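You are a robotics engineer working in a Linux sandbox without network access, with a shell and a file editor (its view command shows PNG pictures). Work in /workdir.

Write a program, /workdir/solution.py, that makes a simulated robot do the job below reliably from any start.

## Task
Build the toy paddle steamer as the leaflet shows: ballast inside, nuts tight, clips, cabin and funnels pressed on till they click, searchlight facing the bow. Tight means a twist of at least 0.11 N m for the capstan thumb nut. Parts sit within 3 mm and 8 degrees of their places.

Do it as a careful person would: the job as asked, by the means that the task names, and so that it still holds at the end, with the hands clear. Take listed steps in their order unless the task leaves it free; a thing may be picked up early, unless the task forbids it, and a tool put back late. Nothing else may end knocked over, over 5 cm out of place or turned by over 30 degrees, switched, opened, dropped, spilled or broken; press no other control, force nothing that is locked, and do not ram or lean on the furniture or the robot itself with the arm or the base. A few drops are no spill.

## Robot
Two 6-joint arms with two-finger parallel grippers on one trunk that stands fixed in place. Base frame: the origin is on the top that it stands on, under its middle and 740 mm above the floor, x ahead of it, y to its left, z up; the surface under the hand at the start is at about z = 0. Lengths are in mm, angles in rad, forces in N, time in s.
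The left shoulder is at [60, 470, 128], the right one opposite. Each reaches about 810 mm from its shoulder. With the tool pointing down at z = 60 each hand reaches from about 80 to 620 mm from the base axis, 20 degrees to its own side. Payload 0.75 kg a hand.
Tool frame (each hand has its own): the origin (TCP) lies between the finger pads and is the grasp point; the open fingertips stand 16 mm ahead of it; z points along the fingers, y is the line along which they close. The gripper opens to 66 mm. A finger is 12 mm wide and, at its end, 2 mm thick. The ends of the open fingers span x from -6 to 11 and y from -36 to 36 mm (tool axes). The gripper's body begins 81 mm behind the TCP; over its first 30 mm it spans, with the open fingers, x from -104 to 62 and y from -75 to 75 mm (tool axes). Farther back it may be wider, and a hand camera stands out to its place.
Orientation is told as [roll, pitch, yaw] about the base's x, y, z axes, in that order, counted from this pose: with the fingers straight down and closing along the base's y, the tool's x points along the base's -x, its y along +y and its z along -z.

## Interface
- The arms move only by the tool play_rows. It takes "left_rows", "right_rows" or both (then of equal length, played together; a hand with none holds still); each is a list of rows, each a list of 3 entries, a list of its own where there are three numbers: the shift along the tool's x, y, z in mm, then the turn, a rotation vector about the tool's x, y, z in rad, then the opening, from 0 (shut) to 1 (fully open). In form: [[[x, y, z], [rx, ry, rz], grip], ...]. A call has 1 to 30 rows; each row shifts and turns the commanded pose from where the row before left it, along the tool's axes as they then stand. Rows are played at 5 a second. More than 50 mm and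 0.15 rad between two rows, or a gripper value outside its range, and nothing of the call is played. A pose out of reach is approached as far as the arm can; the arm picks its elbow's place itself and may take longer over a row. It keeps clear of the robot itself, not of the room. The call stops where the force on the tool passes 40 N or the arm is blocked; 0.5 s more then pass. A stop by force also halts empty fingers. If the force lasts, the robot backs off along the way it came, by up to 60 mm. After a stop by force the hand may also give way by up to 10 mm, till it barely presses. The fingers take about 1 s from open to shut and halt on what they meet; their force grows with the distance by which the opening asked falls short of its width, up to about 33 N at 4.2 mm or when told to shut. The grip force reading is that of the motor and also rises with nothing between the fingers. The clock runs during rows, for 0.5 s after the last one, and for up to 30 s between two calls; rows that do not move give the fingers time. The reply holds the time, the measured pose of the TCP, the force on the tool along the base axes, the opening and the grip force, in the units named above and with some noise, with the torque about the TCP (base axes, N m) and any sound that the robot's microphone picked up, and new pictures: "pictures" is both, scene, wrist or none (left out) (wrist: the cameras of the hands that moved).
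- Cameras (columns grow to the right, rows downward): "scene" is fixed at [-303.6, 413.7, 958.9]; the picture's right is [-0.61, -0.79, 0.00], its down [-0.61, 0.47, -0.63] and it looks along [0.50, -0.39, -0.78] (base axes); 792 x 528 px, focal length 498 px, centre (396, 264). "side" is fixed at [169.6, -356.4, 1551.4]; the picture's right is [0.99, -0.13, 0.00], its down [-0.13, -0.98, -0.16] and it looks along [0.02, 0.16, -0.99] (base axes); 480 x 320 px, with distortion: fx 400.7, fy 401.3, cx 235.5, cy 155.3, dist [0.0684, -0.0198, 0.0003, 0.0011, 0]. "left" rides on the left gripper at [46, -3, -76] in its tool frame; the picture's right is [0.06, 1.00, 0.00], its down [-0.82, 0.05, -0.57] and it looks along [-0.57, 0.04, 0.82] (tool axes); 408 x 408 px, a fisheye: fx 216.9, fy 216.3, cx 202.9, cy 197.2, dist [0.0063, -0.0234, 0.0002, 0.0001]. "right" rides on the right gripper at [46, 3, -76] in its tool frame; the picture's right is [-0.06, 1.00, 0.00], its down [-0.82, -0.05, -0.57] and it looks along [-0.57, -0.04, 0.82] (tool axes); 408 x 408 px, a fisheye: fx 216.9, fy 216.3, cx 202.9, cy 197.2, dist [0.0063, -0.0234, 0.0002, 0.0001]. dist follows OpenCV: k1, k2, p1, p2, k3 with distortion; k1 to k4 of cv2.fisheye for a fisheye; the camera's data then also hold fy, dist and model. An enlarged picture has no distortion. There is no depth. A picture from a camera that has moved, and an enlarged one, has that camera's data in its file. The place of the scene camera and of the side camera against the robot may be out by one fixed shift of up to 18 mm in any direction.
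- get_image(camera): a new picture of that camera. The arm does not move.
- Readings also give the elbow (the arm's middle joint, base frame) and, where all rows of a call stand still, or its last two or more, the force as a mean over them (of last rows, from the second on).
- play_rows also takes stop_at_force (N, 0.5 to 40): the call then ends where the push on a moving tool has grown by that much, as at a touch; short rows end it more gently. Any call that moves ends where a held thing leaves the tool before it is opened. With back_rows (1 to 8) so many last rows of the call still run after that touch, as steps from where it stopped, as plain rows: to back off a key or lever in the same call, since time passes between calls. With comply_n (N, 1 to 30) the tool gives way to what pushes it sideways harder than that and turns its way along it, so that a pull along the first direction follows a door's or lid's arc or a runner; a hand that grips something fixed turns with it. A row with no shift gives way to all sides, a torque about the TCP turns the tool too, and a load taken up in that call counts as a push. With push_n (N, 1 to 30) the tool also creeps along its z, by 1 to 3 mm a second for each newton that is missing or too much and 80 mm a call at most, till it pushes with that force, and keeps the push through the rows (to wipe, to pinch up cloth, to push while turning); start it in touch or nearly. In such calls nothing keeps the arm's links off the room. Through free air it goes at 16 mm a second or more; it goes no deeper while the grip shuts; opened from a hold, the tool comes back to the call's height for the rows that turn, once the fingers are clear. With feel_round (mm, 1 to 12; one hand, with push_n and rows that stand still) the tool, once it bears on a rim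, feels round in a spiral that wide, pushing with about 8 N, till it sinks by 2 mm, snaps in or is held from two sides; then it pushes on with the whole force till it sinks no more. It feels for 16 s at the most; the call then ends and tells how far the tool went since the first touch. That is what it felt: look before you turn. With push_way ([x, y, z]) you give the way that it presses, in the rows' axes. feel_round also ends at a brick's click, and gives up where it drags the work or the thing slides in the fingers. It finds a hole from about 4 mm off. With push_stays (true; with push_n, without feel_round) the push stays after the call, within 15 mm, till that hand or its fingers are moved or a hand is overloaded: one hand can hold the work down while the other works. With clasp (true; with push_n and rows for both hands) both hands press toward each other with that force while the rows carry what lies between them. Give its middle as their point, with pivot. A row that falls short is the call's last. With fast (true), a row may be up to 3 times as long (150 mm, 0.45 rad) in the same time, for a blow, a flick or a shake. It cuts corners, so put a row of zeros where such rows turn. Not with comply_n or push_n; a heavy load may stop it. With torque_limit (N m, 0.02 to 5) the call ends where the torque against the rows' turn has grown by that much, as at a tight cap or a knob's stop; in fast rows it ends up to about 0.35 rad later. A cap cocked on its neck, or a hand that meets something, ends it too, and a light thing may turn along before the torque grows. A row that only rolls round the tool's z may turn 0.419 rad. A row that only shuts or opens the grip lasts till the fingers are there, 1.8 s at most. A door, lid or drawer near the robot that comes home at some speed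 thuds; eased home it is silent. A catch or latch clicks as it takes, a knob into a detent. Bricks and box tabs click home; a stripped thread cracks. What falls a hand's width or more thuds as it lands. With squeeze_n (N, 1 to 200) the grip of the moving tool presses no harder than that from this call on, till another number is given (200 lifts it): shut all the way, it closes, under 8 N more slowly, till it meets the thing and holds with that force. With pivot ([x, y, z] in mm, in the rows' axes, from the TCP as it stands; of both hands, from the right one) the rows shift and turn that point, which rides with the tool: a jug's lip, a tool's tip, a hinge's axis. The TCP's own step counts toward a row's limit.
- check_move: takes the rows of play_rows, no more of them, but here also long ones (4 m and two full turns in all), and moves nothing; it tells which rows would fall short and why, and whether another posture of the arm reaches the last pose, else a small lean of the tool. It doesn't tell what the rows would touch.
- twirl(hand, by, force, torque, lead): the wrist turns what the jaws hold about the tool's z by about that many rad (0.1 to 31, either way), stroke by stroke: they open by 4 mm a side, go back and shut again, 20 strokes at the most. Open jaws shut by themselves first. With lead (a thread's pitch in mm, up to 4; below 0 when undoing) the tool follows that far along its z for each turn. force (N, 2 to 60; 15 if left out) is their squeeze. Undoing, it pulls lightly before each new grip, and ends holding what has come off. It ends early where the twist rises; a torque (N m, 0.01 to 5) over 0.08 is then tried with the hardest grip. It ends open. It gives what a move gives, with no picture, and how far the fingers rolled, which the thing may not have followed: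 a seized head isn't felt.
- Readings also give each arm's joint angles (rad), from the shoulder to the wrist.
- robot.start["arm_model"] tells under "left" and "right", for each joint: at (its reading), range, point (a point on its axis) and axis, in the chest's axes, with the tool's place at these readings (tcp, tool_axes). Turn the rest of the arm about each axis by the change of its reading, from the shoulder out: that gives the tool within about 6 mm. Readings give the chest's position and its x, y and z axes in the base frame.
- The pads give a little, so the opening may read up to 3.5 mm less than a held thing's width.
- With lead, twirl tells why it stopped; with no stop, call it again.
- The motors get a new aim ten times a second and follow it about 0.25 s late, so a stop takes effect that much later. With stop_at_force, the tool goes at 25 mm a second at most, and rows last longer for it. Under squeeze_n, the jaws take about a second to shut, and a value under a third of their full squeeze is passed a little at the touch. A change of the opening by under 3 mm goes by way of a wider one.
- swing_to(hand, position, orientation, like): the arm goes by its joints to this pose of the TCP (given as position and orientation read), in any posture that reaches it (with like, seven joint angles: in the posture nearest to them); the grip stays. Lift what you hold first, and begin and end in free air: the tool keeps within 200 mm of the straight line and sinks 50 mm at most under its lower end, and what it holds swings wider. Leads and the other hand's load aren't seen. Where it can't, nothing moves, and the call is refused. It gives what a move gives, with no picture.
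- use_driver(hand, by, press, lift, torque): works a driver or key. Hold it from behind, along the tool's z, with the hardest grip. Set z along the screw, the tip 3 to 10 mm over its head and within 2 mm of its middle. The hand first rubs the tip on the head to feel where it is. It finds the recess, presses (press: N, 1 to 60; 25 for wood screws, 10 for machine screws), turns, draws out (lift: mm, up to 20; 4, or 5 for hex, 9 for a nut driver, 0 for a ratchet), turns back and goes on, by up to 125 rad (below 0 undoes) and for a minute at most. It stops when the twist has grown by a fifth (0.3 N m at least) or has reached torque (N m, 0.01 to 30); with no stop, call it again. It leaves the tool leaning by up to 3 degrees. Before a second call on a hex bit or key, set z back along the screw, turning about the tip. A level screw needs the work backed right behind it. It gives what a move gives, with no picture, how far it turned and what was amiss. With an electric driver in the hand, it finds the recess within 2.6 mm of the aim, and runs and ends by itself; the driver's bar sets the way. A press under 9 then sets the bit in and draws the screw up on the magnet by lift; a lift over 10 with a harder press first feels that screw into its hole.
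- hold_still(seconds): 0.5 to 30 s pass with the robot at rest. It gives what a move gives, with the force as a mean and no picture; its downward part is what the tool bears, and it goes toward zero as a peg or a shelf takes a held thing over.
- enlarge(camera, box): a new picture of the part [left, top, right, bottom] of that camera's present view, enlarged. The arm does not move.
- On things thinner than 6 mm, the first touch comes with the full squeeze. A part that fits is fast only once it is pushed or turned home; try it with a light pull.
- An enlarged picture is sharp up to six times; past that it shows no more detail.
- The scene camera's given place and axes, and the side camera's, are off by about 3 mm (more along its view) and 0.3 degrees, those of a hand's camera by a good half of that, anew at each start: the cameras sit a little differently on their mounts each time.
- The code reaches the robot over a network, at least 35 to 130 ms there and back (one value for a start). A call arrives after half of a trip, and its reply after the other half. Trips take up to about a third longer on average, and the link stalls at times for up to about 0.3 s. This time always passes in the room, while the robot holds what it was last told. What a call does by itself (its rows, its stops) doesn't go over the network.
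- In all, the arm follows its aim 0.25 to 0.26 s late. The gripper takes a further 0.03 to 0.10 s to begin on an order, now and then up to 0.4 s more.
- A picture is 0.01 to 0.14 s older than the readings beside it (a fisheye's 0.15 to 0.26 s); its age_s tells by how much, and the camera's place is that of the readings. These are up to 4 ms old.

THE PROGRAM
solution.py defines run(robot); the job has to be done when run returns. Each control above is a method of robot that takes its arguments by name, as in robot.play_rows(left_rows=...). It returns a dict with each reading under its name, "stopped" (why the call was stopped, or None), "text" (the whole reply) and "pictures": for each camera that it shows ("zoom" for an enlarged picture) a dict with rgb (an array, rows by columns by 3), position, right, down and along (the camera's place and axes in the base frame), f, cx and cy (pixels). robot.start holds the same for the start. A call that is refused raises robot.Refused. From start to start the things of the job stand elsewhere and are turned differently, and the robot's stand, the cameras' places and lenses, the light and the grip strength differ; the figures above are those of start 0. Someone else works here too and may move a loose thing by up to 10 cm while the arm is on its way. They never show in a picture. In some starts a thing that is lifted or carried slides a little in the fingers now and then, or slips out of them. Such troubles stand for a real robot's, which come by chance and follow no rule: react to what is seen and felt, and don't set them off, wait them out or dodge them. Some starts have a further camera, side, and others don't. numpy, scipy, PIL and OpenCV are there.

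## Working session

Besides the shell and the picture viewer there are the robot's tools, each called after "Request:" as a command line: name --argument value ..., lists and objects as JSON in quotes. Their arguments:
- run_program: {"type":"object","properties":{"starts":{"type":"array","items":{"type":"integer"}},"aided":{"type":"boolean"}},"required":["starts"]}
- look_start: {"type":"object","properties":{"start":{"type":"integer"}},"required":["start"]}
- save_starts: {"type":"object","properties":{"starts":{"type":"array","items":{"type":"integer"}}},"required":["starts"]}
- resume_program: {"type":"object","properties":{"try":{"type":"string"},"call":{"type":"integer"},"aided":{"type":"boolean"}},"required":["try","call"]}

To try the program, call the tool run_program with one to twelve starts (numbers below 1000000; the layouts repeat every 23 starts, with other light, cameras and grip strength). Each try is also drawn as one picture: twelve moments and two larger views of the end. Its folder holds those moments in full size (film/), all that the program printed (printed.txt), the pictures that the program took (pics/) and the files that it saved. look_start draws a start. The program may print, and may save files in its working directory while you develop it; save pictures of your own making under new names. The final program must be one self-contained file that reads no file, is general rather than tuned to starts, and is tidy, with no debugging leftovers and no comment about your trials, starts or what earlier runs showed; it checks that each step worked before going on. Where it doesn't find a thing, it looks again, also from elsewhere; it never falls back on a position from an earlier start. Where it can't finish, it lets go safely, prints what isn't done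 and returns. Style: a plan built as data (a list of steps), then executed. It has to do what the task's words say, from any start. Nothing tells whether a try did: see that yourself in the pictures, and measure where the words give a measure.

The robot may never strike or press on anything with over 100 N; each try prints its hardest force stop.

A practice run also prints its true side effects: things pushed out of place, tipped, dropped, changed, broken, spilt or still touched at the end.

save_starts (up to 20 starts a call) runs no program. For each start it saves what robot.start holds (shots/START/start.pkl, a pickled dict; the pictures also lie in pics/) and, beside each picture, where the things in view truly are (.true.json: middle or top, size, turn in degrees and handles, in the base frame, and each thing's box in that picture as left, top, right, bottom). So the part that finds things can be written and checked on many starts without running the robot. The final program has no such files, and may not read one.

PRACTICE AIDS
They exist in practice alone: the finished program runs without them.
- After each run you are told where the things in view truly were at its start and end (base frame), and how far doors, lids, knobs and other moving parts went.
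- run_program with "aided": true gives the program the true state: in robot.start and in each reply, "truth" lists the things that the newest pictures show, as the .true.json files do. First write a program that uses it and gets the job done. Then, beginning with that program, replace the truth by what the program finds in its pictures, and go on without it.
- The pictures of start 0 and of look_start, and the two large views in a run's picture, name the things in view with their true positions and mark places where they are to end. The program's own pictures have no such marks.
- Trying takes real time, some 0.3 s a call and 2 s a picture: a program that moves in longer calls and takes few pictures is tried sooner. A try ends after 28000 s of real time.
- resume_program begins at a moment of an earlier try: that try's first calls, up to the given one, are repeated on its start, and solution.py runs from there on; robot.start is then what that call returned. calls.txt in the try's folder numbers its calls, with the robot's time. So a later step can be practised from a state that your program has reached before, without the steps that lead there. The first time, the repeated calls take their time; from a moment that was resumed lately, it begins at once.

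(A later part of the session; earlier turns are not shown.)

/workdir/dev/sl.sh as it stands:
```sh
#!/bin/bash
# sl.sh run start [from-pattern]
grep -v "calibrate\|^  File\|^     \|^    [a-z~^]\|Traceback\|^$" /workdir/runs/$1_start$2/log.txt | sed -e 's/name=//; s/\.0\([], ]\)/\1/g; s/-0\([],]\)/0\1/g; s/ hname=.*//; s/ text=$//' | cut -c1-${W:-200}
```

Request:
run_program --starts '[65,44,85,61,57,43,54,63,58,53,56,45]'

```text
start 65: the program ran to its end; ended at 1660 s after 1082 calls; force stops 0; side effects: none; picture: runs/028_start65/film.png
truly, at the start (base frame, mm): toy boat hull middle [328.0, -81.0, 29.0], turned -81.0 degrees; ballast weight middle [122.0, 28.0, 8.0], turned 29.0 degrees; paddle wheel middle [245.0, 184.0, 33.0], turned -2.0 degrees; boat deck middle [440.0, 263.0, 15.0], turned -90.0 degrees; life ring middle [250.0, -317.0, 15.0], turned -90.0 degrees; life ring middle [250.0, -381.0, 15.0], turned -90.0 degrees; wheelhouse middle [606.0, -411.0, 14.0], turned 76.0 degrees; wheelhouse roof middle [392.0, -648.0, 11.0], turned -146.0 degrees; searchlight middle [117.0, -610.0, 16.0], turned 98.0 degrees; funnel crown middle [488.0, -3.0, 7.0], turned 75.0 degrees; funnel crown middle [303.0, -434.0, 11.0], turned -153.0 degrees; mast middle [390.0, -509.0, 56.0], turned -90.0 degrees; lookout basket middle [479.0, -573.0, 7.0], turned 19.0 degrees; pennant middle [632.0, -346.0, 9.0], turned 125.0 degrees; bearing clip middle [228.0, 280.0, 12.0], turned 83.0 degrees; bearing clip middle [155.0, 207.0, 8.0], turned 19.0 degrees
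truly, at the end (base frame, mm): toy boat hull middle [338.0, -99.0, 29.0], turned -86.0 degrees; ballast weight middle [340.0, -114.0, 16.0], turned 94.0 degrees; paddle wheel middle [328.0, 35.0, 36.0], turned -86.0 degrees; boat deck middle [341.0, -138.0, 51.0], turned -86.0 degrees; life ring middle [299.0, -32.0, 48.0], turned -44.0 degrees; life ring middle [368.0, -27.0, 48.0], turned -15.0 degrees; wheelhouse middle [337.0, -82.0, 92.0], turned 4.0 degrees; wheelhouse roof middle [337.0, -82.0, 111.0], turned -176.0 degrees; searchlight middle [337.0, -82.0, 127.0], turned -87.0 degrees; funnel crown middle [325.0, -146.0, 151.0], turned 71.0 degrees; funnel crown middle [358.0, -143.0, 151.0], turned -109.0 degrees; mast middle [348.0, -245.0, 96.0], turned -52.0 degrees; lookout basket middle [348.0, -245.0, 101.0], turned 100.0 degrees; pennant middle [347.0, -233.0, 134.0], turned -86.0 degrees; bearing clip middle [281.0, 32.0, 40.0], turned 97.0 degrees; bearing clip middle [375.0, 39.0, 40.0], turned 95.0 degrees
done; unheard 0 snaps 6 pops 1
cpu 78 mem 239

start 44: the program ran to its end; ended at 1867 s after 1158 calls; force stops 0; side effects: none; picture: runs/028_start44/film.png
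truly, at the start (base frame, mm): toy boat hull middle [284.0, 22.0, 29.0], turned 179.0 degrees; ballast weight middle [294.0, 181.0, 12.0], turned 111.0 degrees; paddle wheel middle [237.0, 338.0, 33.0], turned -90.0 degrees; boat deck middle [390.0, 263.0, 15.0], turned -90.0 degrees; life ring middle [200.0, -317.0, 15.0], turned -90.0 degrees; life ring middle [200.0, -381.0, 15.0], turned -90.0 degrees; wheelhouse middle [328.0, -598.0, 14.0], turned 76.0 degrees; wheelhouse roof middle [554.0, -357.0, 11.0], turned -132.0 degrees; searchlight middle [247.0, -485.0, 20.0], turned 39.0 degrees; funnel crown middle [489.0, -325.0, 7.0], turned -71.0 degrees; funnel crown middle [369.0, -449.0, 11.0], turned 118.0 degrees; mast middle [340.0, -509.0, 56.0], turned -90.0 degrees; lookout basket middle [77.0, -308.0, 7.0], turned -152.0 degrees; pennant middle [282.0, -201.0, 9.0], turned -68.0 degrees; bearing clip middle [228.0, 254.0, 12.0], turned 65.0 degrees; bearing clip middle [269.0, -89.0, 8.0], turned -28.0 degrees
truly, at the end (base frame, mm): toy boat hull middle [289.0, 22.0, 29.0], turned 176.0 degrees; ballast weight middle [274.0, 23.0, 16.0], turned 176.0 degrees; paddle wheel middle [423.0, 13.0, 36.0], turned 176.0 degrees; boat deck middle [250.0, 24.0, 51.0], turned 176.0 degrees; life ring middle [356.0, -18.0, 48.0], turned -141.0 degrees; life ring middle [360.0, 52.0, 48.0], turned 134.0 degrees; wheelhouse middle [307.0, 20.0, 92.0], turned 86.0 degrees; wheelhouse roof middle [308.0, 21.0, 111.0], turned 86.0 degrees; searchlight middle [308.0, 21.0, 127.0], turned 176.0 degrees; funnel crown middle [241.0, 7.0, 151.0], turned -86.0 degrees; funnel crown middle [244.0, 41.0, 151.0], turned -86.0 degrees; mast middle [143.0, 31.0, 96.0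], turned 26.0 degrees; lookout basket middle [143.0, 31.0, 101.0], turned -139.0 degrees; pennant middle [155.0, 30.0, 134.0], turned 174.0 degrees; bearing clip middle [427.0, 60.0, 40.0], turned 176.0 degrees; bearing clip middle [420.0, -34.0, 40.0], turned -6.0 degrees
done; unheard 0 snaps 7 pops 2
cpu 81 mem 262

start 85: the program ran to its end; ended at 1686 s after 1134 calls; force stops 0; side effects: none; picture: runs/028_start85/film.png
truly, at the start (base frame, mm): toy boat hull middle [285.0, 56.0, 29.0], turned -90.0 degrees; ballast weight middle [302.0, 412.0, 12.0], turned 94.0 degrees; paddle wheel middle [100.0, 214.0, 29.0], turned 129.0 degrees; boat deck middle [390.0, 413.0, 15.0], turned -90.0 degrees; life ring middle [200.0, -167.0, 15.0], turned -90.0 degrees; life ring middle [200.0, -231.0, 15.0], turned -90.0 degrees; wheelhouse middle [423.0, 88.0, 14.0], turned 11.0 degrees; wheelhouse roof middle [466.0, -459.0, 11.0], turned -179.0 degrees; searchlight middle [234.0, -378.0, 20.0], turned -28.0 degrees; funnel crown middle [372.0, -323.0, 11.0], turned 172.0 degrees; funnel crown middle [373.0, -75.0, 7.0], turned 120.0 degrees; mast middle [340.0, -359.0, 56.0], turned -90.0 degrees; lookout basket middle [307.0, -370.0, 11.0], turned 85.0 degrees; pennant middle [315.0, -327.0, 13.0], turned 169.0 degrees; bearing clip middle [192.0, 227.0, 8.0], turned -132.0 degrees; bearing clip middle [270.0, 500.0, 12.0], turned 91.0 degrees
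truly, at the end (base frame, mm): toy boat hull middle [185.0, 18.0, 29.0], turned -32.0 degrees; ballast weight middle [197.0, 10.0, 16.0], turned 148.0 degrees; paddle wheel middle [70.0, 88.0, 36.0], turned 148.0 degrees; boat deck middle [218.0, -3.0, 51.0], turned -32.0 degrees; life ring middle [144.0, 84.0, 48.0], turned -77.0 degrees; life ring middle [107.0, 24.0, 48.0], turned 173.0 degrees; wheelhouse middle [170.0, 27.0, 92.0], turned 58.0 degrees; wheelhouse roof middle [170.0, 27.0, 111.0], turned -31.0 degrees; searchlight middle [169.0, 27.0, 127.0], turned -33.0 degrees; funnel crown middle [215.0, -21.0, 151.0], turned 6.0 degrees; funnel crown middle [233.0, 8.0, 151.0], turned 111.0 degrees; mast middle [310.0, -59.0, 96.0], turned -43.0 degrees; lookout basket middle [310.0, -59.0, 101.0], turned 73.0 degrees; pennant middle [299.0, -53.0, 134.0], turned -30.0 degrees; bearing clip middle [95.0, 129.0, 40.0], turned -30.0 degrees; bearing clip middle [45.0, 49.0, 40.0], turned 150.0 degrees
done; unheard 0 snaps 8 pops 3
cpu 80 mem 257

start 61: the program ran to its end; ended at 1915 s after 1247 calls; force stops 0; side effects: none; picture: runs/028_start61/film.png
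truly, at the start (base frame, mm): toy boat hull middle [327.0, 86.0, 29.0], turned -89.0 degrees; ballast weight middle [350.0, 358.0, 12.0], turned -90.0 degrees; paddle wheel middle [41.0, 290.0, 29.0], turned 141.0 degrees; boat deck middle [440.0, 413.0, 15.0], turned -90.0 degrees; life ring middle [250.0, -167.0, 15.0], turned -90.0 degrees; life ring middle [250.0, -231.0, 15.0], turned -90.0 degrees; wheelhouse middle [339.0, -431.0, 14.0], turned -103.0 degrees; wheelhouse roof middle [628.0, -214.0, 11.0], turned -35.0 degrees; searchlight middle [307.0, -181.0, 20.0], turned -35.0 degrees; funnel crown middle [513.0, -453.0, 7.0], turned 64.0 degrees; funnel crown middle [173.0, -389.0, 7.0], turned 167.0 degrees; mast middle [390.0, -359.0, 56.0], turned -90.0 degrees; lookout basket middle [135.0, -250.0, 7.0], turned -147.0 degrees; pennant middle [463.0, -359.0, 13.0], turned 119.0 degrees; bearing clip middle [191.0, 135.0, 8.0], turned 53.0 degrees; bearing clip middle [432.0, 140.0, 8.0], turned -170.0 degrees
truly, at the end (base frame, mm): toy boat hull middle [329.0, 89.0, 29.0], turned -90.0 degrees; paddle wheel middle [330.0, 224.0, 36.0], turned 90.0 degrees; boat deck middle [329.0, 49.0, 51.0], turned -90.0 degrees; life ring middle [364.0, 158.0, 48.0], turned 67.0 degrees; life ring middle [294.0, 158.0, 48.0], turned 113.0 degrees; wheelhouse middle [329.0, 106.0, 92.0], turned 90.0 degrees; wheelhouse roof middle [330.0, 106.0, 111.0], turned 0.0 degrees; searchlight middle [330.0, 105.0, 127.0], turned -89.0 degrees; funnel crown middle [346.0, 42.0, 151.0], turned 112.0 degrees; funnel crown middle [312.0, 42.0, 151.0], turned 7.0 degrees; mast middle [329.0, -57.0, 96.0], turned -31.0 degrees; lookout basket middle [329.0, -57.0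, 101.0], turned -11.0 degrees; pennant middle [329.0, -45.0, 134.0], turned -90.0 degrees; bearing clip middle [377.0, 224.0, 40.0], turned 91.0 degrees; bearing clip middle [283.0, 224.0, 40.0], turned -88.0 degrees; capstan thumb nut middle [328.0, -9.0, 57.0], turned -122.0 degrees
done; unheard 0 snaps 6 pops 1
cpu 73 mem 246

start 57: the program ran to its end; ended at 3901 s after 2142 calls; force stops 0; side effects: none; picture: runs/028_start57/film.png
truly, at the start (base frame, mm): toy boat hull middle [317.0, -85.0, 29.0], turned -92.0 degrees; ballast weight middle [430.0, -40.0, 8.0], turned -87.0 degrees; paddle wheel middle [173.0, 337.0, 29.0], turned -69.0 degrees; boat deck middle [440.0, 263.0, 15.0], turned -90.0 degrees; life ring middle [250.0, -317.0, 15.0], turned -90.0 degrees; life ring middle [250.0, -381.0, 15.0], turned -90.0 degrees; wheelhouse middle [356.0, -611.0, 14.0], turned 108.0 degrees; wheelhouse roof middle [597.0, -502.0, 11.0], turned 79.0 degrees; searchlight middle [587.0, -328.0, 16.0], turned -149.0 degrees; funnel crown middle [292.0, -384.0, 11.0], turned -113.0 degrees; funnel crown middle [169.0, -178.0, 7.0], turned 45.0 degrees; mast middle [390.0, -509.0, 56.0], turned -90.0 degrees; lookout basket middle [277.0, -516.0, 11.0], turned 109.0 degrees; pennant middle [175.0, -362.0, 9.0], turned 89.0 degrees; bearing clip middle [151.0, 139.0, 8.0], turned -134.0 degrees; bearing clip middle [487.0, 29.0, 8.0], turned 129.0 degrees
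truly, at the end (base frame, mm): toy boat hull middle [312.0, -82.0, 29.0], turned -96.0 degrees; ballast weight middle [310.0, -97.0, 16.0], turned -96.0 degrees; paddle wheel middle [326.0, 53.0, 36.0], turned 84.0 degrees; boat deck middle [308.0, -121.0, 51.0], turned -95.0 degrees; life ring middle [353.0, -15.0, 48.0], turned -50.0 degrees; life ring middle [284.0, -9.0, 48.0], turned -29.0 degrees; wheelhouse middle [313.0, -63.0, 92.0], turned 175.0 degrees; wheelhouse roof middle [314.0, -63.0, 111.0], turned -6.0 degrees; searchlight middle [587.0, -328.0, 16.0], turned -149.0 degrees; funnel crown middle [291.0, -126.0, 151.0], turned -133.0 degrees; funnel crown middle [324.0, -129.0, 151.0], turned 32.0 degrees; mast middle [298.0, -227.0, 96.0], turned -51.0 degrees; lookout basket middle [277.0, -516.0, 11.0], turned 109.0 degrees; pennant middle [175.0, -362.0, 9.0], turned 89.0 degrees; bearing clip middle [372.0, 48.0, 40.0], turned -94.0 degrees; bearing clip middle [279.0, 57.0, 40.0], turned 84.0 degrees
FAILED Trouble('the searchlight cannot be brought to its place (no searchlight has been found)') (2471, 'do')
cpu 136 mem 266

start 43: the program ran to its end; ended at 2519 s after 1583 calls; force stops 0; side effects: none; picture: runs/028_start43/film.png
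truly, at the start (base frame, mm): toy boat hull middle [275.0, 75.0, 29.0], turned -90.0 degrees; ballast weight middle [-9.0, 285.0, 8.0], turned -81.0 degrees; paddle wheel middle [139.0, 153.0, 29.0], turned 155.0 degrees; boat deck middle [386.0, 430.0, 15.0], turned -90.0 degrees; life ring middle [200.0, -167.0, 15.0], turned -90.0 degrees; life ring middle [200.0, -231.0, 15.0], turned -90.0 degrees; wheelhouse middle [506.0, -214.0, 14.0], turned -157.0 degrees; wheelhouse roof middle [244.0, -337.0, 15.0], turned 97.0 degrees; searchlight middle [173.0, -370.0, 20.0], turned -46.0 degrees; funnel crown middle [437.0, 37.0, 7.0], turned 120.0 degrees; funnel crown middle [373.0, 17.0, 7.0], turned -104.0 degrees; mast middle [340.0, -359.0, 56.0], turned -90.0 degrees; lookout basket middle [102.0, -187.0, 7.0], turned 115.0 degrees; pennant middle [216.0, -431.0, 9.0], turned -175.0 degrees; bearing clip middle [94.0, 244.0, 8.0], turned -16.0 degrees; bearing clip middle [47.0, 296.0, 8.0], turned -36.0 degrees
truly, at the end (base frame, mm): toy boat hull middle [275.0, 69.0, 29.0], turned -90.0 degrees; ballast weight middle [274.0, 54.0, 16.0], turned -90.0 degrees; paddle wheel middle [276.0, 204.0, 36.0], turned 90.0 degrees; boat deck middle [275.0, 30.0, 51.0], turned -90.0 degrees; life ring middle [240.0, 139.0, 48.0], turned 106.0 degrees; life ring middle [309.0, 139.0, 48.0], turned 132.0 degrees; wheelhouse middle [274.0, 86.0, 92.0], turned -90.0 degrees; wheelhouse roof middle [274.0, 86.0, 111.0], turned -90.0 degrees; searchlight middle [275.0, 86.0, 127.0], turned -89.0 degrees; funnel crown middle [258.0, 23.0, 151.0], turned 112.0 degrees; funnel crown middle [291.0, 23.0, 151.0], turned -172.0 degrees; mast middle [274.0, -77.0, 96.0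], turned -43.0 degrees; lookout basket middle [274.0, -77.0, 101.0], turned 82.0 degrees; pennant middle [274.0, -65.0, 134.0], turned -91.0 degrees; bearing clip middle [323.0, 204.0, 40.0], turned 91.0 degrees; bearing clip middle [229.0, 205.0, 40.0], turned -88.0 degrees
done; unheard 0 snaps 6 pops 1
cpu 108 mem 267

start 54: the program ran to its end; ended at 1754 s after 1128 calls; force stops 0; side effects: none; picture: runs/028_start54/film.png
truly, at the start (base frame, mm): toy boat hull middle [318.0, -130.0, 29.0], turned -156.0 degrees; ballast weight middle [382.0, 59.0, 8.0], turned -63.0 degrees; paddle wheel middle [223.0, 62.0, 29.0], turned -132.0 degrees; boat deck middle [440.0, 263.0, 15.0], turned -90.0 degrees; life ring middle [250.0, -317.0, 15.0], turned -90.0 degrees; life ring middle [250.0, -381.0, 15.0], turned -90.0 degrees; wheelhouse middle [161.0, -616.0, 14.0], turned -166.0 degrees; wheelhouse roof middle [554.0, -372.0, 11.0], turned 97.0 degrees; searchlight middle [321.0, -656.0, 16.0], turned 142.0 degrees; funnel crown middle [249.0, -511.0, 11.0], turned 129.0 degrees; funnel crown middle [631.0, -410.0, 7.0], turned -80.0 degrees; mast middle [390.0, -509.0, 56.0], turned -90.0 degrees; lookout basket middle [221.0, -596.0, 7.0], turned 78.0 degrees; pennant middle [138.0, -357.0, 9.0], turned 12.0 degrees; bearing clip middle [67.0, 265.0, 8.0], turned 58.0 degrees; bearing clip middle [259.0, 344.0, 12.0], turned 45.0 degrees
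truly, at the end (base frame, mm): toy boat hull middle [301.0, -135.0, 29.0], turned -159.0 degrees; ballast weight middle [288.0, -141.0, 16.0], turned -159.0 degrees; paddle wheel middle [427.0, -88.0, 36.0], turned 21.0 degrees; boat deck middle [264.0, -149.0, 51.0], turned -159.0 degrees; life ring middle [378.0, -144.0, 48.0], turned -114.0 degrees; life ring middle [354.0, -78.0, 48.0], turned -98.0 degrees; wheelhouse middle [318.0, -130.0, 92.0], turned -159.0 degrees; wheelhouse roof middle [319.0, -129.0, 111.0], turned 21.0 degrees; searchlight middle [319.0, -129.0, 127.0], turned -159.0 degrees; funnel crown middle [264.0, -168.0, 151.0], turned -153.0 degrees; funnel crown middle [252.0, -136.0, 151.0], turned -18.0 degrees; mast middle [165.0, -187.0, 96.0], turned -10.0 degrees; lookout basket middle [165.0, -187.0, 101.0], turned 179.0 degrees; pennant middle [176.0, -184.0, 134.0], turned -162.0 degrees; bearing clip middle [411.0, -44.0, 40.0], turned -160.0 degrees; bearing clip middle [444.0, -132.0, 40.0], turned 22.0 degrees
done; unheard 0 snaps 6 pops 1
cpu 70 mem 270

start 63: the program ran to its end; ended at 1710 s after 1126 calls; force stops 0; side effects: none; picture: runs/028_start63/film.png
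truly, at the start (base frame, mm): toy boat hull middle [277.0, 36.0, 29.0], turned -94.0 degrees; ballast weight middle [112.0, 140.0, 8.0], turned -51.0 degrees; paddle wheel middle [257.0, 453.0, 33.0], turned -85.0 degrees; boat deck middle [416.0, 391.0, 15.0], turned -85.0 degrees; life ring middle [250.0, -217.0, 15.0], turned -90.0 degrees; life ring middle [250.0, -281.0, 15.0], turned -90.0 degrees; wheelhouse middle [372.0, -349.0, 18.0], turned 21.0 degrees; wheelhouse roof middle [491.0, -511.0, 11.0], turned 118.0 degrees; searchlight middle [170.0, -160.0, 16.0], turned 156.0 degrees; funnel crown middle [303.0, -278.0, 14.0], turned 101.0 degrees; funnel crown middle [542.0, -206.0, 7.0], turned -117.0 degrees; mast middle [390.0, -409.0, 56.0], turned -90.0 degrees; lookout basket middle [454.0, -418.0, 11.0], turned -165.0 degrees; pennant middle [241.0, -350.0, 13.0], turned -31.0 degrees; bearing clip middle [540.0, 382.0, 8.0], turned 109.0 degrees; bearing clip middle [218.0, 335.0, 12.0], turned -85.0 degrees
truly, at the end (base frame, mm): toy boat hull middle [279.0, 28.0, 29.0], turned -97.0 degrees; ballast weight middle [277.0, 13.0, 16.0], turned -97.0 degrees; paddle wheel middle [295.0, 162.0, 36.0], turned -97.0 degrees; boat deck middle [274.0, -11.0, 51.0], turned -97.0 degrees; life ring middle [253.0, 101.0, 48.0], turned -91.0 degrees; life ring middle [322.0, 92.0, 48.0], turned 114.0 degrees; wheelhouse middle [282.0, 45.0, 92.0], turned 172.0 degrees; wheelhouse roof middle [282.0, 45.0, 111.0], turned 172.0 degrees; searchlight middle [283.0, 45.0, 127.0], turned -97.0 degrees; funnel crown middle [290.0, -20.0, 151.0], turned -180.0 degrees; funnel crown middle [256.0, -16.0, 151.0], turned -180.0 degrees; mast middle [260.0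, -118.0, 96.0], turned -32.0 degrees; lookout basket middle [260.0, -118.0, 101.0], turned 138.0 degrees; pennant middle [262.0, -106.0, 134.0], turned -98.0 degrees; bearing clip middle [342.0, 156.0, 40.0], turned 83.0 degrees; bearing clip middle [249.0, 168.0, 40.0], turned -95.0 degrees
done; unheard 0 snaps 5 pops 0
cpu 71 mem 236

start 58: the program ran to its end; ended at 1587 s after 1031 calls; force stops 0; side effects: none; picture: runs/028_start58/film.png
truly, at the start (base frame, mm): toy boat hull middle [316.0, 88.0, 29.0], turned -91.0 degrees; ballast weight middle [168.0, 67.0, 8.0], turned 84.0 degrees; paddle wheel middle [115.0, 181.0, 29.0], turned 77.0 degrees; boat deck middle [440.0, 413.0, 15.0], turned -90.0 degrees; life ring middle [250.0, -167.0, 15.0], turned -90.0 degrees; life ring middle [250.0, -231.0, 15.0], turned -90.0 degrees; wheelhouse middle [670.0, -279.0, 14.0], turned -99.0 degrees; wheelhouse roof middle [435.0, -306.0, 15.0], turned -91.0 degrees; searchlight middle [317.0, -382.0, 20.0], turned 60.0 degrees; funnel crown middle [408.0, 74.0, 7.0], turned -67.0 degrees; funnel crown middle [162.0, -26.0, 7.0], turned -43.0 degrees; mast middle [390.0, -359.0, 56.0], turned -90.0 degrees; lookout basket middle [129.0, -154.0, 7.0], turned 146.0 degrees; pennant middle [418.0, -81.0, 9.0], turned 113.0 degrees; bearing clip middle [171.0, 350.0, 8.0], turned 11.0 degrees; bearing clip middle [479.0, 113.0, 8.0], turned -169.0 degrees
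truly, at the end (base frame, mm): toy boat hull middle [306.0, 97.0, 29.0], turned -90.0 degrees; ballast weight middle [305.0, 82.0, 16.0], turned 90.0 degrees; paddle wheel middle [306.0, 232.0, 36.0], turned 90.0 degrees; boat deck middle [306.0, 58.0, 51.0], turned -90.0 degrees; life ring middle [340.0, 167.0, 48.0], turned 61.0 degrees; life ring middle [271.0, 167.0, 48.0], turned 112.0 degrees; wheelhouse middle [305.0, 114.0, 92.0], turned -90.0 degrees; wheelhouse roof middle [305.0, 114.0, 111.0], turned 90.0 degrees; searchlight middle [305.0, 114.0, 127.0], turned -89.0 degrees; funnel crown middle [289.0, 50.0, 151.0], turned -98.0 degrees; funnel crown middle [323.0, 50.0, 151.0], turned -38.0 degrees; mast middle [306.0, -49.0, 96.0], turned -46.0 degrees; lookout basket middle [305.0, -50.0, 101.0], turned 98.0 degrees; pennant middle [306.0, -37.0, 134.0], turned -91.0 degrees; bearing clip middle [259.0, 232.0, 40.0], turned 91.0 degrees; bearing clip middle [353.0, 232.0, 40.0], turned -89.0 degrees
done; unheard 0 snaps 7 pops 2
cpu 76 mem 281

start 53: the program ran to its end; ended at 1736 s after 1167 calls; force stops 0; side effects: none; picture: runs/028_start53/film.png
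truly, at the start (base frame, mm): toy boat hull middle [255.0, -77.0, 29.0], turned 80.0 degrees; ballast weight middle [381.0, 59.0, 8.0], turned 78.0 degrees; paddle wheel middle [287.0, 338.0, 33.0], turned -90.0 degrees; boat deck middle [440.0, 263.0, 15.0], turned -90.0 degrees; life ring middle [250.0, -317.0, 15.0], turned -90.0 degrees; life ring middle [250.0, -381.0, 15.0], turned -90.0 degrees; wheelhouse middle [588.0, -336.0, 14.0], turned -43.0 degrees; wheelhouse roof middle [568.0, -483.0, 11.0], turned -146.0 degrees; searchlight middle [482.0, -491.0, 20.0], turned -84.0 degrees; funnel crown middle [377.0, -63.0, 7.0], turned -110.0 degrees; funnel crown middle [305.0, -425.0, 11.0], turned 5.0 degrees; mast middle [390.0, -509.0, 56.0], turned -90.0 degrees; lookout basket middle [335.0, -331.0, 11.0], turned 158.0 degrees; pennant middle [220.0, -443.0, 14.0], turned 16.0 degrees; bearing clip middle [130.0, 203.0, 8.0], turned -45.0 degrees; bearing clip middle [458.0, 47.0, 8.0], turned -46.0 degrees
truly, at the end (base frame, mm): toy boat hull middle [248.0, -88.0, 29.0], turned 81.0 degrees; ballast weight middle [251.0, -73.0, 16.0], turned 81.0 degrees; paddle wheel middle [226.0, -221.0, 36.0], turned 81.0 degrees; boat deck middle [255.0, -50.0, 51.0], turned 80.0 degrees; life ring middle [202.0, -151.0, 48.0], turned -43.0 degrees; life ring middle [271.0, -163.0, 48.0], turned -32.0 degrees; wheelhouse middle [245.0, -106.0, 92.0], turned -10.0 degrees; wheelhouse roof middle [245.0, -106.0, 111.0], turned -10.0 degrees; searchlight middle [244.0, -107.0, 127.0], turned 80.0 degrees; funnel crown middle [273.0, -46.0, 151.0], turned 178.0 degrees; funnel crown middle [239.0, -40.0, 151.0], turned 87.0 degrees; mast middle [273.0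, 56.0, 96.0], turned -11.0 degrees; lookout basket middle [273.0, 56.0, 101.0], turned 103.0 degrees; pennant middle [271.0, 44.0, 134.0], turned 80.0 degrees; bearing clip middle [272.0, -229.0, 40.0], turned 80.0 degrees; bearing clip middle [179.0, -213.0, 40.0], turned -100.0 degrees
done; unheard 0 snaps 9 pops 4
cpu 70 mem 248

start 56: the program ran to its end; ended at 1737 s after 1136 calls; force stops 0; side effects: none; picture: runs/028_start56/film.png
truly, at the start (base frame, mm): toy boat hull middle [311.0, -31.0, 29.0], turned 84.0 degrees; ballast weight middle [453.0, 9.0, 8.0], turned 14.0 degrees; paddle wheel middle [289.0, 493.0, 29.0], turned 12.0 degrees; boat deck middle [429.0, 318.0, 15.0], turned -91.0 degrees; life ring middle [250.0, -267.0, 15.0], turned -90.0 degrees; life ring middle [250.0, -331.0, 15.0], turned -90.0 degrees; wheelhouse middle [677.0, -291.0, 14.0], turned 29.0 degrees; wheelhouse roof middle [446.0, -425.0, 15.0], turned -6.0 degrees; searchlight middle [479.0, -95.0, 16.0], turned 86.0 degrees; funnel crown middle [170.0, -333.0, 7.0], turned -178.0 degrees; funnel crown middle [159.0, -251.0, 7.0], turned -167.0 degrees; mast middle [390.0, -459.0, 56.0], turned -90.0 degrees; lookout basket middle [326.0, -295.0, 11.0], turned 145.0 degrees; pennant middle [330.0, -443.0, 13.0], turned -75.0 degrees; bearing clip middle [225.0, 230.0, 12.0], turned -1.0 degrees; bearing clip middle [439.0, 60.0, 8.0], turned 1.0 degrees
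truly, at the end (base frame, mm): toy boat hull middle [307.0, -34.0, 29.0], turned 79.0 degrees; ballast weight middle [310.0, -19.0, 16.0], turned 79.0 degrees; paddle wheel middle [282.0, -166.0, 36.0], turned -101.0 degrees; boat deck middle [314.0, 4.0, 51.0], turned 79.0 degrees; life ring middle [259.0, -96.0, 48.0], turned -58.0 degrees; life ring middle [327.0, -109.0, 48.0], turned -52.0 degrees; wheelhouse middle [304.0, -51.0, 92.0], turned 79.0 degrees; wheelhouse roof middle [304.0, -51.0, 111.0], turned 169.0 degrees; searchlight middle [304.0, -51.0, 127.0], turned 79.0 degrees; funnel crown middle [332.0, 8.0, 151.0], turned -47.0 degrees; funnel crown middle [299.0, 14.0, 151.0], turned 177.0 degrees; mast middle [334.0, 109.0, 96.0], turned -41.0 degrees; lookout basket middle [334.0, 110.0, 101.0], turned 103.0 degrees; pennant middle [332.0, 97.0, 134.0], turned 80.0 degrees; bearing clip middle [236.0, -158.0, 40.0], turned -103.0 degrees; bearing clip middle [328.0, -175.0, 40.0], turned 80.0 degrees
done; unheard 0 snaps 7 pops 2
cpu 75 mem 250

start 45: the program ran to its end; ended at 1868 s after 1224 calls; force stops 0; side effects: none; picture: runs/028_start45/film.png
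truly, at the start (base frame, mm): toy boat hull middle [326.0, -38.0, 29.0], turned -90.0 degrees; ballast weight middle [310.0, 317.0, 12.0], turned -2.0 degrees; paddle wheel middle [167.0, 299.0, 29.0], turned -117.0 degrees; boat deck middle [440.0, 313.0, 15.0], turned -90.0 degrees; life ring middle [250.0, -267.0, 15.0], turned -90.0 degrees; life ring middle [250.0, -331.0, 15.0], turned -90.0 degrees; wheelhouse middle [521.0, -586.0, 14.0], turned 131.0 degrees; wheelhouse roof middle [314.0, -564.0, 11.0], turned 133.0 degrees; searchlight middle [92.0, -345.0, 16.0], turned -105.0 degrees; funnel crown middle [156.0, -12.0, 7.0], turned 148.0 degrees; funnel crown middle [216.0, 12.0, 7.0], turned 97.0 degrees; mast middle [390.0, -459.0, 56.0], turned -90.0 degrees; lookout basket middle [452.0, -550.0, 7.0], turned 166.0 degrees; pennant middle [566.0, -416.0, 9.0], turned -124.0 degrees; bearing clip middle [219.0, 136.0, 8.0], turned 81.0 degrees; bearing clip middle [196.0, -125.0, 8.0], turned -163.0 degrees
truly, at the end (base frame, mm): toy boat hull middle [331.0, -48.0, 29.0], turned -91.0 degrees; ballast weight middle [331.0, -64.0, 16.0], turned -91.0 degrees; paddle wheel middle [333.0, 86.0, 36.0], turned -91.0 degrees; boat deck middle [330.0, -87.0, 51.0], turned -91.0 degrees; life ring middle [366.0, 21.0, 48.0], turned 133.0 degrees; life ring middle [297.0, 23.0, 48.0], turned -43.0 degrees; wheelhouse middle [331.0, -29.0, 92.0], turned -1.0 degrees; wheelhouse roof middle [332.0, -29.0, 111.0], turned -91.0 degrees; searchlight middle [332.0, -29.0, 127.0], turned -91.0 degrees; funnel crown middle [312.0, -94.0, 151.0], turned 111.0 degrees; funnel crown middle [347.0, -94.0, 151.0], turned 81.0 degrees; mast middle [328.0, -193.0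, 96.0], turned -61.0 degrees; lookout basket middle [328.0, -193.0, 101.0], turned -117.0 degrees; pennant middle [328.0, -181.0, 134.0], turned -91.0 degrees; bearing clip middle [286.0, 87.0, 40.0], turned 91.0 degrees; bearing clip middle [380.0, 86.0, 40.0], turned -91.0 degrees
done; unheard 0 snaps 5 pops 0
cpu 78 mem 261
```

```bash
cd /workdir; python3 dev/st.py 028 2>&1 | cut -c1-260 | head -60
```

```text
0 paddle wheel
   43 L0/0 |t6:0.5 (-1.9,0.6,-12) S[0.78 0.7 3.7 1]
   44 L4/20 |t4:0.3 (0.4,0.6,-12) S[0.79 0.4 3.9 1]
   45 L2/20 |t4:0.4 (-1.9,-1.4,-8) S[0.80 1.0 4.3 2]
   53 L9/10> L8/0> R0/0 R0/0 |t1:0.4 (-0.9,2.1,-10) S[0.78 0.3 4.2 2]
   54 R0/0 R0/0 |t4:0.5 (0.2,-0.1,-8) p0.5 S[0.76 0.2 2.9 3]
   56 L8/0> R0/0 |t9:0.6 (-0.0,0.8,-9) S[0.79 0.7 3.9 3]
   57 L6/30 |t2:0.4 (-1.2,-1.3,-5) p-0.5 S[0.83 0.4 3.6 1]
   58 L0/0 |t2:0.3 (-0.3,-1.5,-11) S[0.77 0.8 3.5 1]
   61 L0/0 |t9:1.3 (-0.9,-0.3,-9) S[0.82 0.5 4.0 2]
   63 L0/0 |t3:0.1 (0.3,0.1,-8) p3.0 p3.0 S[0.79 0.6 3.9 4]
   65 L0/0 |t3:0.4 (-1.1,-0.5,-8) p2.0 S[0.83 1.7 3.5 2]
   85 L0/0 |t7:0.5 (-0.8,-0.0,-9) S[0.79 0.6 3.9 1]
1 ballast
   43 L1/0 L1/0 |t6:0.3 S[0.97 0.2 1.8 4]
   44 L1/0 |t3:0.5 S[0.97 0.8 4.2 9] S[0.91 1.1 1.9 4]
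   45 L1/-10 |t4:0.2 S[0.94 0.7 0.8 5]
   53 L1/-10 |t3:0.4 p3.4 p1.8 S[0.96 0.5 1.4 3]
   54 L10/0> R0/0 |t1:0.3 S[0.95 0.8 3.6 3]
   56 R3/-20 |t8:0.7 S[0.95 0.7 -0.2 1]
   57 R1/0 STOP:the held thing left th !Lost('the ballast slipped out of the fingers' L10/-30 |t2:0.4 S[0.98 0.8 1.0 2]
   58 L28/10 L0/0 |t4:0.4 S[0.95 0.3 1.6 3]
   61 L5/0 |t6:0.5 S[0.98 0.3 1.7 3]
   63 L0/0 |t4:0.5 S[0.98 0.3 0.2 1]
   65 R0/0 |t6:0.1 S[0.93 0.4 1.2 3]
   85 L3/0 |t6:0.5 S[0.97 0.6 1.7 3]
2 port clip
   43 L0/0 |t4:0.2 (-1.1,0.4,-11) e0.4/1.1 SNAP e-0.4/0.4 p-0.4 S[0.96 0.6 2.1 4]
   44 R1/-10 R1/-10 |t2:0.1 (0.1,0.3,-9) e2.4/0.1 SNAP e-0.9/0.9 p-1.0 S[0.98 2.5 1.7 19] S[0.98 0.3 1.3 5]
   45 L0/0 !Balked('the hand does not get to the clip') L2/-20 |t3:0.4 (-0.8,0.9,-9) e2.5/-0.7 e0.7/-0.5 SNAP e-0.1/0.6 p-0.2 S[0.81 1.1 0.8 13] S[0.99 0.3 -0.7 1]
   53 R4/-20 |t3:0.3 (-0.0,-1.7,-10) e1.5/0.0 e0.6/0.0 e-0.4/-0.1 p-0.4 p-0.9 SNAP POP |t4:0.4 e2.8/0.6 p2.5 S[0.84 2.1 -0.4 14] S[0.99 1.1 -1.2 2] SNAP again:clip9>0
   54 L9/10> R0/0 |t4:0.4 SNAP e-0.1/0.2 p-0.0 S[0.98 1.6 -0.2 12] S[0.95 0.3 0.1 2]
   56 L8/0> R0/0 |t3:0.4 (0.1,0.1,-10) e0.8/-0.1 e0.1/-0.2 SNAP e-0.7/-0.2 p-0.7 S[0.94 0.8 1.8 4]
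   57 L0/0 |t6:0.6 (-0.7,1.3,-10) e1.0/-0.7 SNAP e0.2/-0.7 p0.3 S[0.97 0.4 1.7 4]
   58 L0/0 L2/0 L0/0 |t3:0.5 (-0.2,0.0,-10) e1.4/-0.2 SNAP e0.4/0.2 p0.4 S[0.96 0.4 1.4 4]
   61 L0/0 |t3:0.5 (-0.5,0.7,-8) e2.8/-0.5 SNAP e-0.2/-0.6 p-0.3 S[0.96 0.4 2.1 5]
   63 L0/0 |t7:0.4 (-0.7,0.7,-9) e2.4/-0.7 e1.0/-0.0 SNAP e-0.1/-0.2 p-0.2 S[0.97 0.4 1.3 4]
   65 L0/0 |t6:0.4 (1.3,-0.3,-9) e2.6/1.3 SNAP e-0.3/0.8 p-0.3 S[0.96 0.4 1.3 5]
   85 L0/0 |t3:0.3 (-0.6,0.4,-11) e0.7/-0.6 SNAP e-0.6/-0.6 p-0.5 S[0.95 0.5 1.9 4]
3 starboard clip
   43 L12/0 |t5:0.4 (-0.4,0.2,-10) e1.8/-0.4 SNAP e-0.3/-0.6 p-0.3 S[0.96 0.7 1.7 4]
   44 L1/10 |t4:0.1 (-1.0,-0.2,-8) e2.8/-1.0 SNAP e-0.7/0.8 p-0.7 S[0.96 1.2 1.6 8] S[0.95 0.2 0.4 5]
   45 L0/0 |t6:0.6 (0.4,-0.1,-10) e1.8/0.4 SNAP e-0.8/-0.3 p-0.8 S[0.94 0.9 1.6 3]
   53 R8/40 |t5:0.6 (-2.0,-1.1,-7) e4.0/2.0 e-3.9/1.8 p-5.1 |t2:0.5 (1.9,1.1,-7) e3.9/-1.9 e1.1/0.1 e-0.0/0.3 p-1.2 SNAP p-1.4 POP S[0.99 0.0 2.9 2] S[0.96 0.3 1.8 3] SNAP again:clip9>0
   54 L4/-20 |t3:0.4 (2.2,0.6,-5) e6.0/-2.2 e-0.3/-1.4 SNAP p-1.4 S[0.87 1.9 0.7 16] S[0.88 0.5 0.1 3]
   56 L8/0> R5/30 |t2:0.4 SNAP e0.5/-1.4 p0.4 S[1.01 0.4 2.9 1] S[0.99 0.3 -0.6 2]
   57 R4/20 |t5:0.4 SNAP e0.0/-0.5 p-0.0 S[1.00 0.4 0.2 1]
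   58 L1/10 |t1:0.3 (0.1,0.3,-11) e0.2/0.1 SNAP e-1.1/0.1 p-1.1 S[0.95 1.1 0.7 8] S[0.84 1.6 0.6 11] S[0.90 0.8 -1.7 4]
   61 L0/0 |t2:0.4 (0.3,0.5,-9) e2.3/0.3 e0.6/0.2 SNAP e-0.5/-0.1 p-0.4 S[0.96 0.8 1.9 5]
   63 L0/0 |t4:0.5 (-1.0,1.3,-9) e2.7/-1.0 SNAP e-0.5/-0.8 p-0.7 S[0.95 0.9 1.5 4]
   65 L2/10 |t6:0.1 (0.0,0.4,-9) e2.0/0.0 SNAP e0.7/-0.2 p0.7 S[0.94 0.5 0.1 3]
   85 L1/0 |t4:0.2 (-1.1,1.0,-10) e1.4/-1.1 e0.4/-0.8 SNAP e-0.3/-0.7 p-0.2 S[0.95 0.9 1.5 3]
4 deck
   43 L0/0 st5.3[-0.7,0.8] |t7:0.4 (1.6,0.5,-9) p1.1 S[0.86 1.6 0.0 1]
   44 L0/0 st4.9[-1.1,-0.5] |t3:0.4 (-0.2,-0.2,-7) p1.0 S[0.83 1.6 -0.1 1]
   45 L6/10 st4.5[-0.3,-0.1] |t3:0.5 (-4.3,-1.9,1) (-4.3,-1.8,1) (-6.8,-4.0,1) st4.5[-0.2,0.1] |t4:0.3 (-0.5,0.3,-7) (-0.7,0.6,-7) (-0.8,-0.4,-7) st3.2[-0.2,-0.1] |t5:0.6 (0.6,-1.2,-6) (0.3,-0.3,-8) (0.2,-0.4,-8) FB st4.0[-0.8,-0.1] |t4:0.5 (-1.5,-0.7,0) (-2.2
   53 L1/0 st4.6[-0.7,0.3] |t3:0.5 (3.4,0.8,1) (4.0,1.8,1) (6.2,3.5,1) st5.1[-0.8,0.8] |t5:0.6 (-0.6,-0.3,-5) p1.0 S[0.82 1.1 -0.7 1]
   54 L14/0> R0/0 st5.1[-0.2,-0.2] |t2:0.4 (-0.9,-0.1,-11) p2.6 S[0.84 1.6 0.1 1]
   56 L1/0 st5.1[-0.4,0.1] |t6:0.5 (0.4,-0.3,-6) p1.4 S[0.83 0.9 -1.2 0]
   57 L15/0> R0/0 st4.4[-0.4,0.5] |t9:0.2 (-0.4,0.5,-9) p2.5 S[0.86 1.1 -0.5 1]
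```

```bash
cd /workdir; W=170 dev/sl.sh 028 57 | awk '/== step 17/{f=1} f' | head -60 | cut -c1-150; W=400 dev/sl.sh 028 57 | grep -m1 "^\[(" 
```

```text
== step 17 searchlight call 977 t 1522 cpu 66
#396 t1529 c994 inspect side=right point=[335,-455,0]
#397 t1532 c996 inspect side=right point=[537.25,-505.65,0]
#398 t1535 c998 inspect side=right point=[429.84,-272.49,0]
#399 t1538 c1000 inspect side=right point=[349.57,-73.96,0]
#400 t1545 c1003 inspect side=left point=[365.06,140.63,0]
#401 t1548 c1005 inspect side=left point=[505.83,300.96,0]
#402 t1551 c1007 inspect side=left point=[317.83,391.09,0]
#403 t1553 c1009 inspect side=left point=[155,240,0]
#404 t1556 c1011 inspect side=left point=[161.31,29.07,0]
#405 t1564 c1014 inspect side=right point=[119.95,-185.21,0]
#406 t1567 c1016 inspect side=right point=[229.48,-311.28,0]
#407 t1570 c1018 inspect side=right point=[218.87,-604.61,0]
#408 t1578 c1021 inspect side=right point=[414.44,-627.56,0]
#409 t1580 c1023 inspect side=right point=[616.53,-636.49,0]
#410 t1583 c1025 inspect side=right point=[618.07,-366.16,0]
#411 t1586 c1027 inspect side=right point=[484.46,-37.39,0]
#412 t1598 c1030 inspect side=left point=[628.05,215.61,0]
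#413 t1601 c1032 inspect side=left point=[599.81,452.34,0]
#414 t1611 c1035 inspect side=left point=[435.02,484.32,0]
#415 t1616 c1037 inspect side=left point=[-1.78,266.17,0]
#416 t1626 c1040 inspect side=left point=[9.39,112.15,0]
#417 t1641 c1044 inspect side=right point=[-8.73,-118.56,0]
#418 t1643 c1046 inspect side=right point=[1.67,-305.51,0]
#419 t1643 c1046 route spare=-0.16 start=[2.02,-0.5,1.99,-0.01,1.62,-2.3] goal=[-1.83,-0.54,2.02,0,1.66,2.89] side=right
#420 t1663 c1050 inspect side=right point=[19.62,-627.49,0]
#421 t1663 c1050 route spare=-5.73 start=[-1.82,-0.51,2.01,0.02,1.66,2.89] goal=[0.99,0.16,1.46,0,1.53,2.95] side=right
#422 t1670 c1052 inspect side=right point=[264.04,-161.59,0]
#423 t1679 c1056 inspect side=left point=[498.97,128.71,0]
#424 t1682 c1058 inspect side=left point=[319.26,257.39,0]
#425 t1685 c1060 inspect side=left point=[224.8,475.9,0]
#426 t1690 c1062 inspect side=left point=[150.86,358.25,0]
#427 t1693 c1064 inspect side=left point=[255.72,99.31,0]
#428 t1700 c1067 inspect side=right point=[491.15,-165.49,0]
#429 t1703 c1069 inspect side=right point=[469,-394.56,0]
#430 t1707 c1071 inspect side=right point=[672.26,-501.78,0]
#431 t1710 c1073 inspect side=right point=[203.36,-455.38,0]
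#432 t1714 c1075 inspect side=right point=[115.71,-334.52,0]
#433 t1722 c1078 inspect side=right point=[-52.96,-498.15,0]
#434 t1725 c1080 inspect side=right point=[102.81,-61.56,0]
#435 t1736 c1083 inspect side=left point=[-45.42,391.74,0]
#436 t1744 c1086 inspect side=left point=[665.09,341.62,0]
#437 t1754 c1089 inspect side=left point=[687.14,530,0]
#438 t1754 c1089 trouble what=Trouble('no searchlight has been found')
#439 t1767 c1108 inspect side=right point=[335,-460,0]
#440 t1770 c1110 inspect side=right point=[541.96,-495.41,0]
#441 t1772 c1112 inspect side=right point=[424.93,-268.58,0]
#442 t1775 c1114 inspect side=right point=[349.56,-68.89,0]
#443 t1783 c1117 inspect side=left point=[370.07,145.56,0]
#444 t1786 c1119 inspect side=left point=[510.8,305.89,0]
#445 t1788 c1121 inspect side=left point=[318.29,390.78,0]
#446 t1791 c1123 inspect side=left point=[155,240,0]
#447 t1794 c1125 inspect side=left point=[161.23,33.08,0]
#448 t1802 c1128 inspect side=right point=[119.94,-180.28,0]
#449 t1804 c1130 inspect side=right point=[228.03,-311.77,0]
#450 t1807 c1132 inspect side=right point=[217.98,-605.46,0]
#451 t1815 c1135 inspect side=right point=[419.76,-625.77,0]
#452 t1818 c1137 inspect side=right point=[618.61,-631.59,0]
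#453 t1821 c1139 inspect side=right point=[620.68,-361.38,0]
#454 t1824 c1141 inspect side=right point=[486.22,-56.91,0]
[('hull', [315, -88], 1.0), ('leaflet', [526, -80], 1.0), ('hull tray', [355, 260], 1.0), ('fittings tray', [353, -413], 1.0), ('funnel', [389, -386], 0.84), ('funnel', [390, -322], 0.83), ('deck', [442, 260], 0.83), ('cabin', [461, -355], 0.77), ('nut', [564, 306], 0.91), ('clip', [150, 136], 0.91), ('pennant', [173, -353], 0.9), ('ballast', [426, -41], 0.88), ('basket', [275, -521], 0.87), ('cli
```

```bash
cd /workdir; W=900 dev/sl.sh 028 57 | grep -m1 "^\[(" | cut -c300-900; W=150 dev/sl.sh 028 57 | grep -E " scene| inspect" | head -12; python3 dev/lg.py 028_start57 410 w=900 >/dev/null; cat src/e_search.py
```

```text
), ('pennant', [173, -353], 0.9), ('ballast', [426, -41], 0.88), ('basket', [275, -521], 0.87), ('clip', [487, 26], 0.85), ('crown', [167, -181], 0.81), ('clip', [587, -332], 0.77), ('life ring', [248, -384], 0.73), ('life ring', [248, -320], 0.72), ('nut', [233, 166], 0.68), ('wheelhouse', [351, -614], 0.76), ('roof', [593, -507], 0.94), ('paddle wheel', [170, 335], 0.71), ('mast', [388, -512], 0.67), ('crown', [289, -386], 0.66)] ['mast', 'searchlight', 'crown']
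#24 t86 c56 scene 
#25 t110 c58 inspect side=left point=[314.54,457.3,0]
#26 t116 c60 inspect side=left point=[568.91,444.61,0]
#27 t125 c63 inspect side=right point=[117.55,-629.67,0]
#28 t129 c65 inspect side=right point=[374.28,-560.41,0]
#29 t133 c67 inspect side=right point=[625.82,-507.85,0]
#30 t136 c69 inspect side=right point=[288.91,-386.52,0]
#31 t144 c72 inspect side=right point=[33.82,-116.9,0]
#32 t151 c75 inspect side=left point=[176.28,343.15,0]
#33 t158 c77 inspect side=left point=[679.44,480.67,0]
#34 t160 c79 inspect side=left point=[640,317.5,0]
#35 t170 c82 inspect side=right point=[676.18,-311.32,0]


# ---------------------------------------------------------------- finding things in pictures

class Thing:
    """Something on the table at pose T. A fitted part also has its place in the boat's frame."""

    def __init__(self, name, T, score=1.0):
        self.name, self.mesh, self.T, self.score = name, MESHES[name], T, score
        self.place, self.tight = None, False

    @property
    def body(self):
        return self.mesh, self.T

    @property
    def screen(self):
        """The body as it hides others; a tray is sunk a little, lest its floor hide what stands on it."""
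        return self.mesh, lifted(self.T, -3.5 if self.name.endswith("tray") else 0)

    @property
    def middle(self):
        return apply(self.T, self.mesh.middle)

    def distance(self, points):
        """From points to the boxes round this thing; below 0 inside."""
        local = apply(inv(self.T), points)[..., None, :]
        out = np.maximum(self.mesh.boxes[:, 0] - local, local - self.mesh.boxes[:, 1])
        return (norm(np.maximum(out, 0)) + np.minimum(out.max(axis=-1), 0)).min(axis=-1)

    def overlaps(self, other):
        return any(np.mean(a.distance(apply(b.T, b.mesh.spots[:60])) < -1.5) > 0.15 for a, b in ((self, other), (other, self)))


def floor_level(point, things):
    """The height of the tray, or of the part of the boat, that is under a point."""
    levels = [0.0]
    for thing in things:
        local, (low, high) = apply(inv(thing.T), point), np.swapaxes(thing.mesh.boxes, 0, 1)
        if thing.name.endswith("tray") and np.all(np.abs(local[:2]) < (151, 136)):
            levels.append(4.0)
        elif thing.place is not None:
            under = np.all((low[:, :2] < local[:2]) & (local[:2] < high[:, :2]), axis=1) & (high[:, 2] < local[2] + 8)
            levels.extend(thing.T[2, 3] + high[under, 2])
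    return max(levels)


def turnings(name):
    """Upright attitudes of a kind of thing that look different."""
    order = KINDS[name].order
    if name in ("leaflet", "hull tray", "fittings tray"):
        return [at(yaw=a * DEG) for a in range(-20, 21, 5)]
    return [at(yaw=a * DEG) for a in np.arange(0, 360 / order, 7.5)] if order else [at()]


def places_to_try(view, name, things, screens, region):
    """Points at the height of the thing's middle round which the picture shows its paint."""
    kind, mesh = KINDS[name], MESHES[name]
    grid = TABLE.reshape(-1, 3) + mesh.middle[2] * UP
    if region is not None:
        grid = grid[norm(grid[:, :2] - region[0][:2]) < region[1]]
    grid = grid[view.shows(view.project(grid), 0)]
    if not len(grid):
        return grid
    small = view.cache.setdefault("small", view.shrunk(np.median([view.scale(p) for p in grid[::97]]) / 0.7))
    pixels, scale = small.project(grid), small.scale(np.median(grid, axis=0))
    paint = small.paint(kind.paint)
    if kind.paint == "black":
        size = 2 * int(22 * scale) + 1
        paint = paint - cv2.morphologyEx(paint, cv2.MORPH_OPEN, np.ones((size, size)))
    if kind.paint == "tan":
        size = 2 * int(90 * scale) + 1
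        paint = paint * np.minimum(3 * cv2.blur(small.paint("grey"), (size, size)), 1)
    size = 2 * int(np.ptp(mesh.points, axis=0).min() / 4 * scale) + 1
    grid = grid[sample(cv2.blur(paint, (size, size)), pixels) > 0.4]
    if kind.paint in ("white", "steel"):
        size = 2 * int(mesh.radius / 2 * scale) + 1
        grid = grid[sample(cv2.blur(sum(edge_maps(small)), (size, size)), small.project(grid)) > 0.12]
    return grid[in_sight(view, grid, screens)]


def judge(view, name, T, screens, floor, belief=firmness(8, 2, 1.5, 8)):
    """Fit a guess to the picture; the thing's score tells how well edges and paint agree."""
    mesh = MESHES[name]
    middle, grain = apply(T, mesh.middle), max(mesh.radius / 25, 0.8)
    part = view.crop(middle, mesh.radius + 4 * grain).shrunk(view.scale(middle) * grain / 2.5)
    fit = Fit([part], alone(mesh), T, belief, screens=screens, reach=(2.5 * grain, grain), count=200)
    paint, share = paint_match(part, mesh, fit.T, screens)
    if KINDS[name].paint in ("red", "yellow", "black"):
        paint *= 1 - 0.7 * spill(part, mesh, fit.T, KINDS[name].paint)
    if name == "ballast":
        paint *= min(0.3 + spill(part, mesh, fit.T, "wood or grey" if floor else "wood"), 1.0)
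    return Thing(name, fit.T, min(fit.support, fit.all_round, 1.0) * paint * min(share / 0.6, 1.0))


def hunt(view, name, things, screens=(), region=None, attitudes=None):
    """Likely poses of a kind of thing in a view, apart from the things that are known."""
    mesh, found = MESHES[name], []
    screens = list(screens) + [thing.screen for thing in things]
    seeds = places_to_try(view, name, things, screens, region)
    while len(seeds):
        reach = max(0.09 * norm(seeds[0] - view.T[:3, 3]), mesh.radius)
        near = seeds[norm(seeds - seeds[0]) < 1.6 * reach]
        middle = (near.min(axis=0) + near.max(axis=0)) / 2
        radius = np.abs(near - middle).max() + 0.3 * mesh.radius + 4
        seeds = seeds[norm(seeds - seeds[0]) >= 1.6 * reach]
        poses = []
        for A in attitudes or turnings(name):
            points = apply(A, mesh.points)
            foot = np.r_[apply(A, mesh.middle)[:2], points[:, 2].min()]
            poses.append(at(*middle[:2], floor_level(middle, things) + KINDS[name].perch) @ at(*-foot) @ A)
        for rank in slide(view, mesh, poses, radius, peaks=8 if mesh.radius > 100 else 1 + (radius > mesh.radius), rivals=3):
            tried = [judge(view, name, T, screens, floor_level(T[:3, 3], things))
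                     for score, T in rank if score > max(0.1, 0.7 * rank[0][0])]
            found += sorted(tried, key=lambda thing: -thing.score)[:1]
    kept = []
    for thing in sorted(found, key=lambda thing: -thing.score):
        if not any(norm(thing.middle - other.middle) < mesh.radius for other in kept) \
                and not any(thing.overlaps(other) for other in things if not other.name.endswith("tray")):
            kept.append(thing)
    return kept
```

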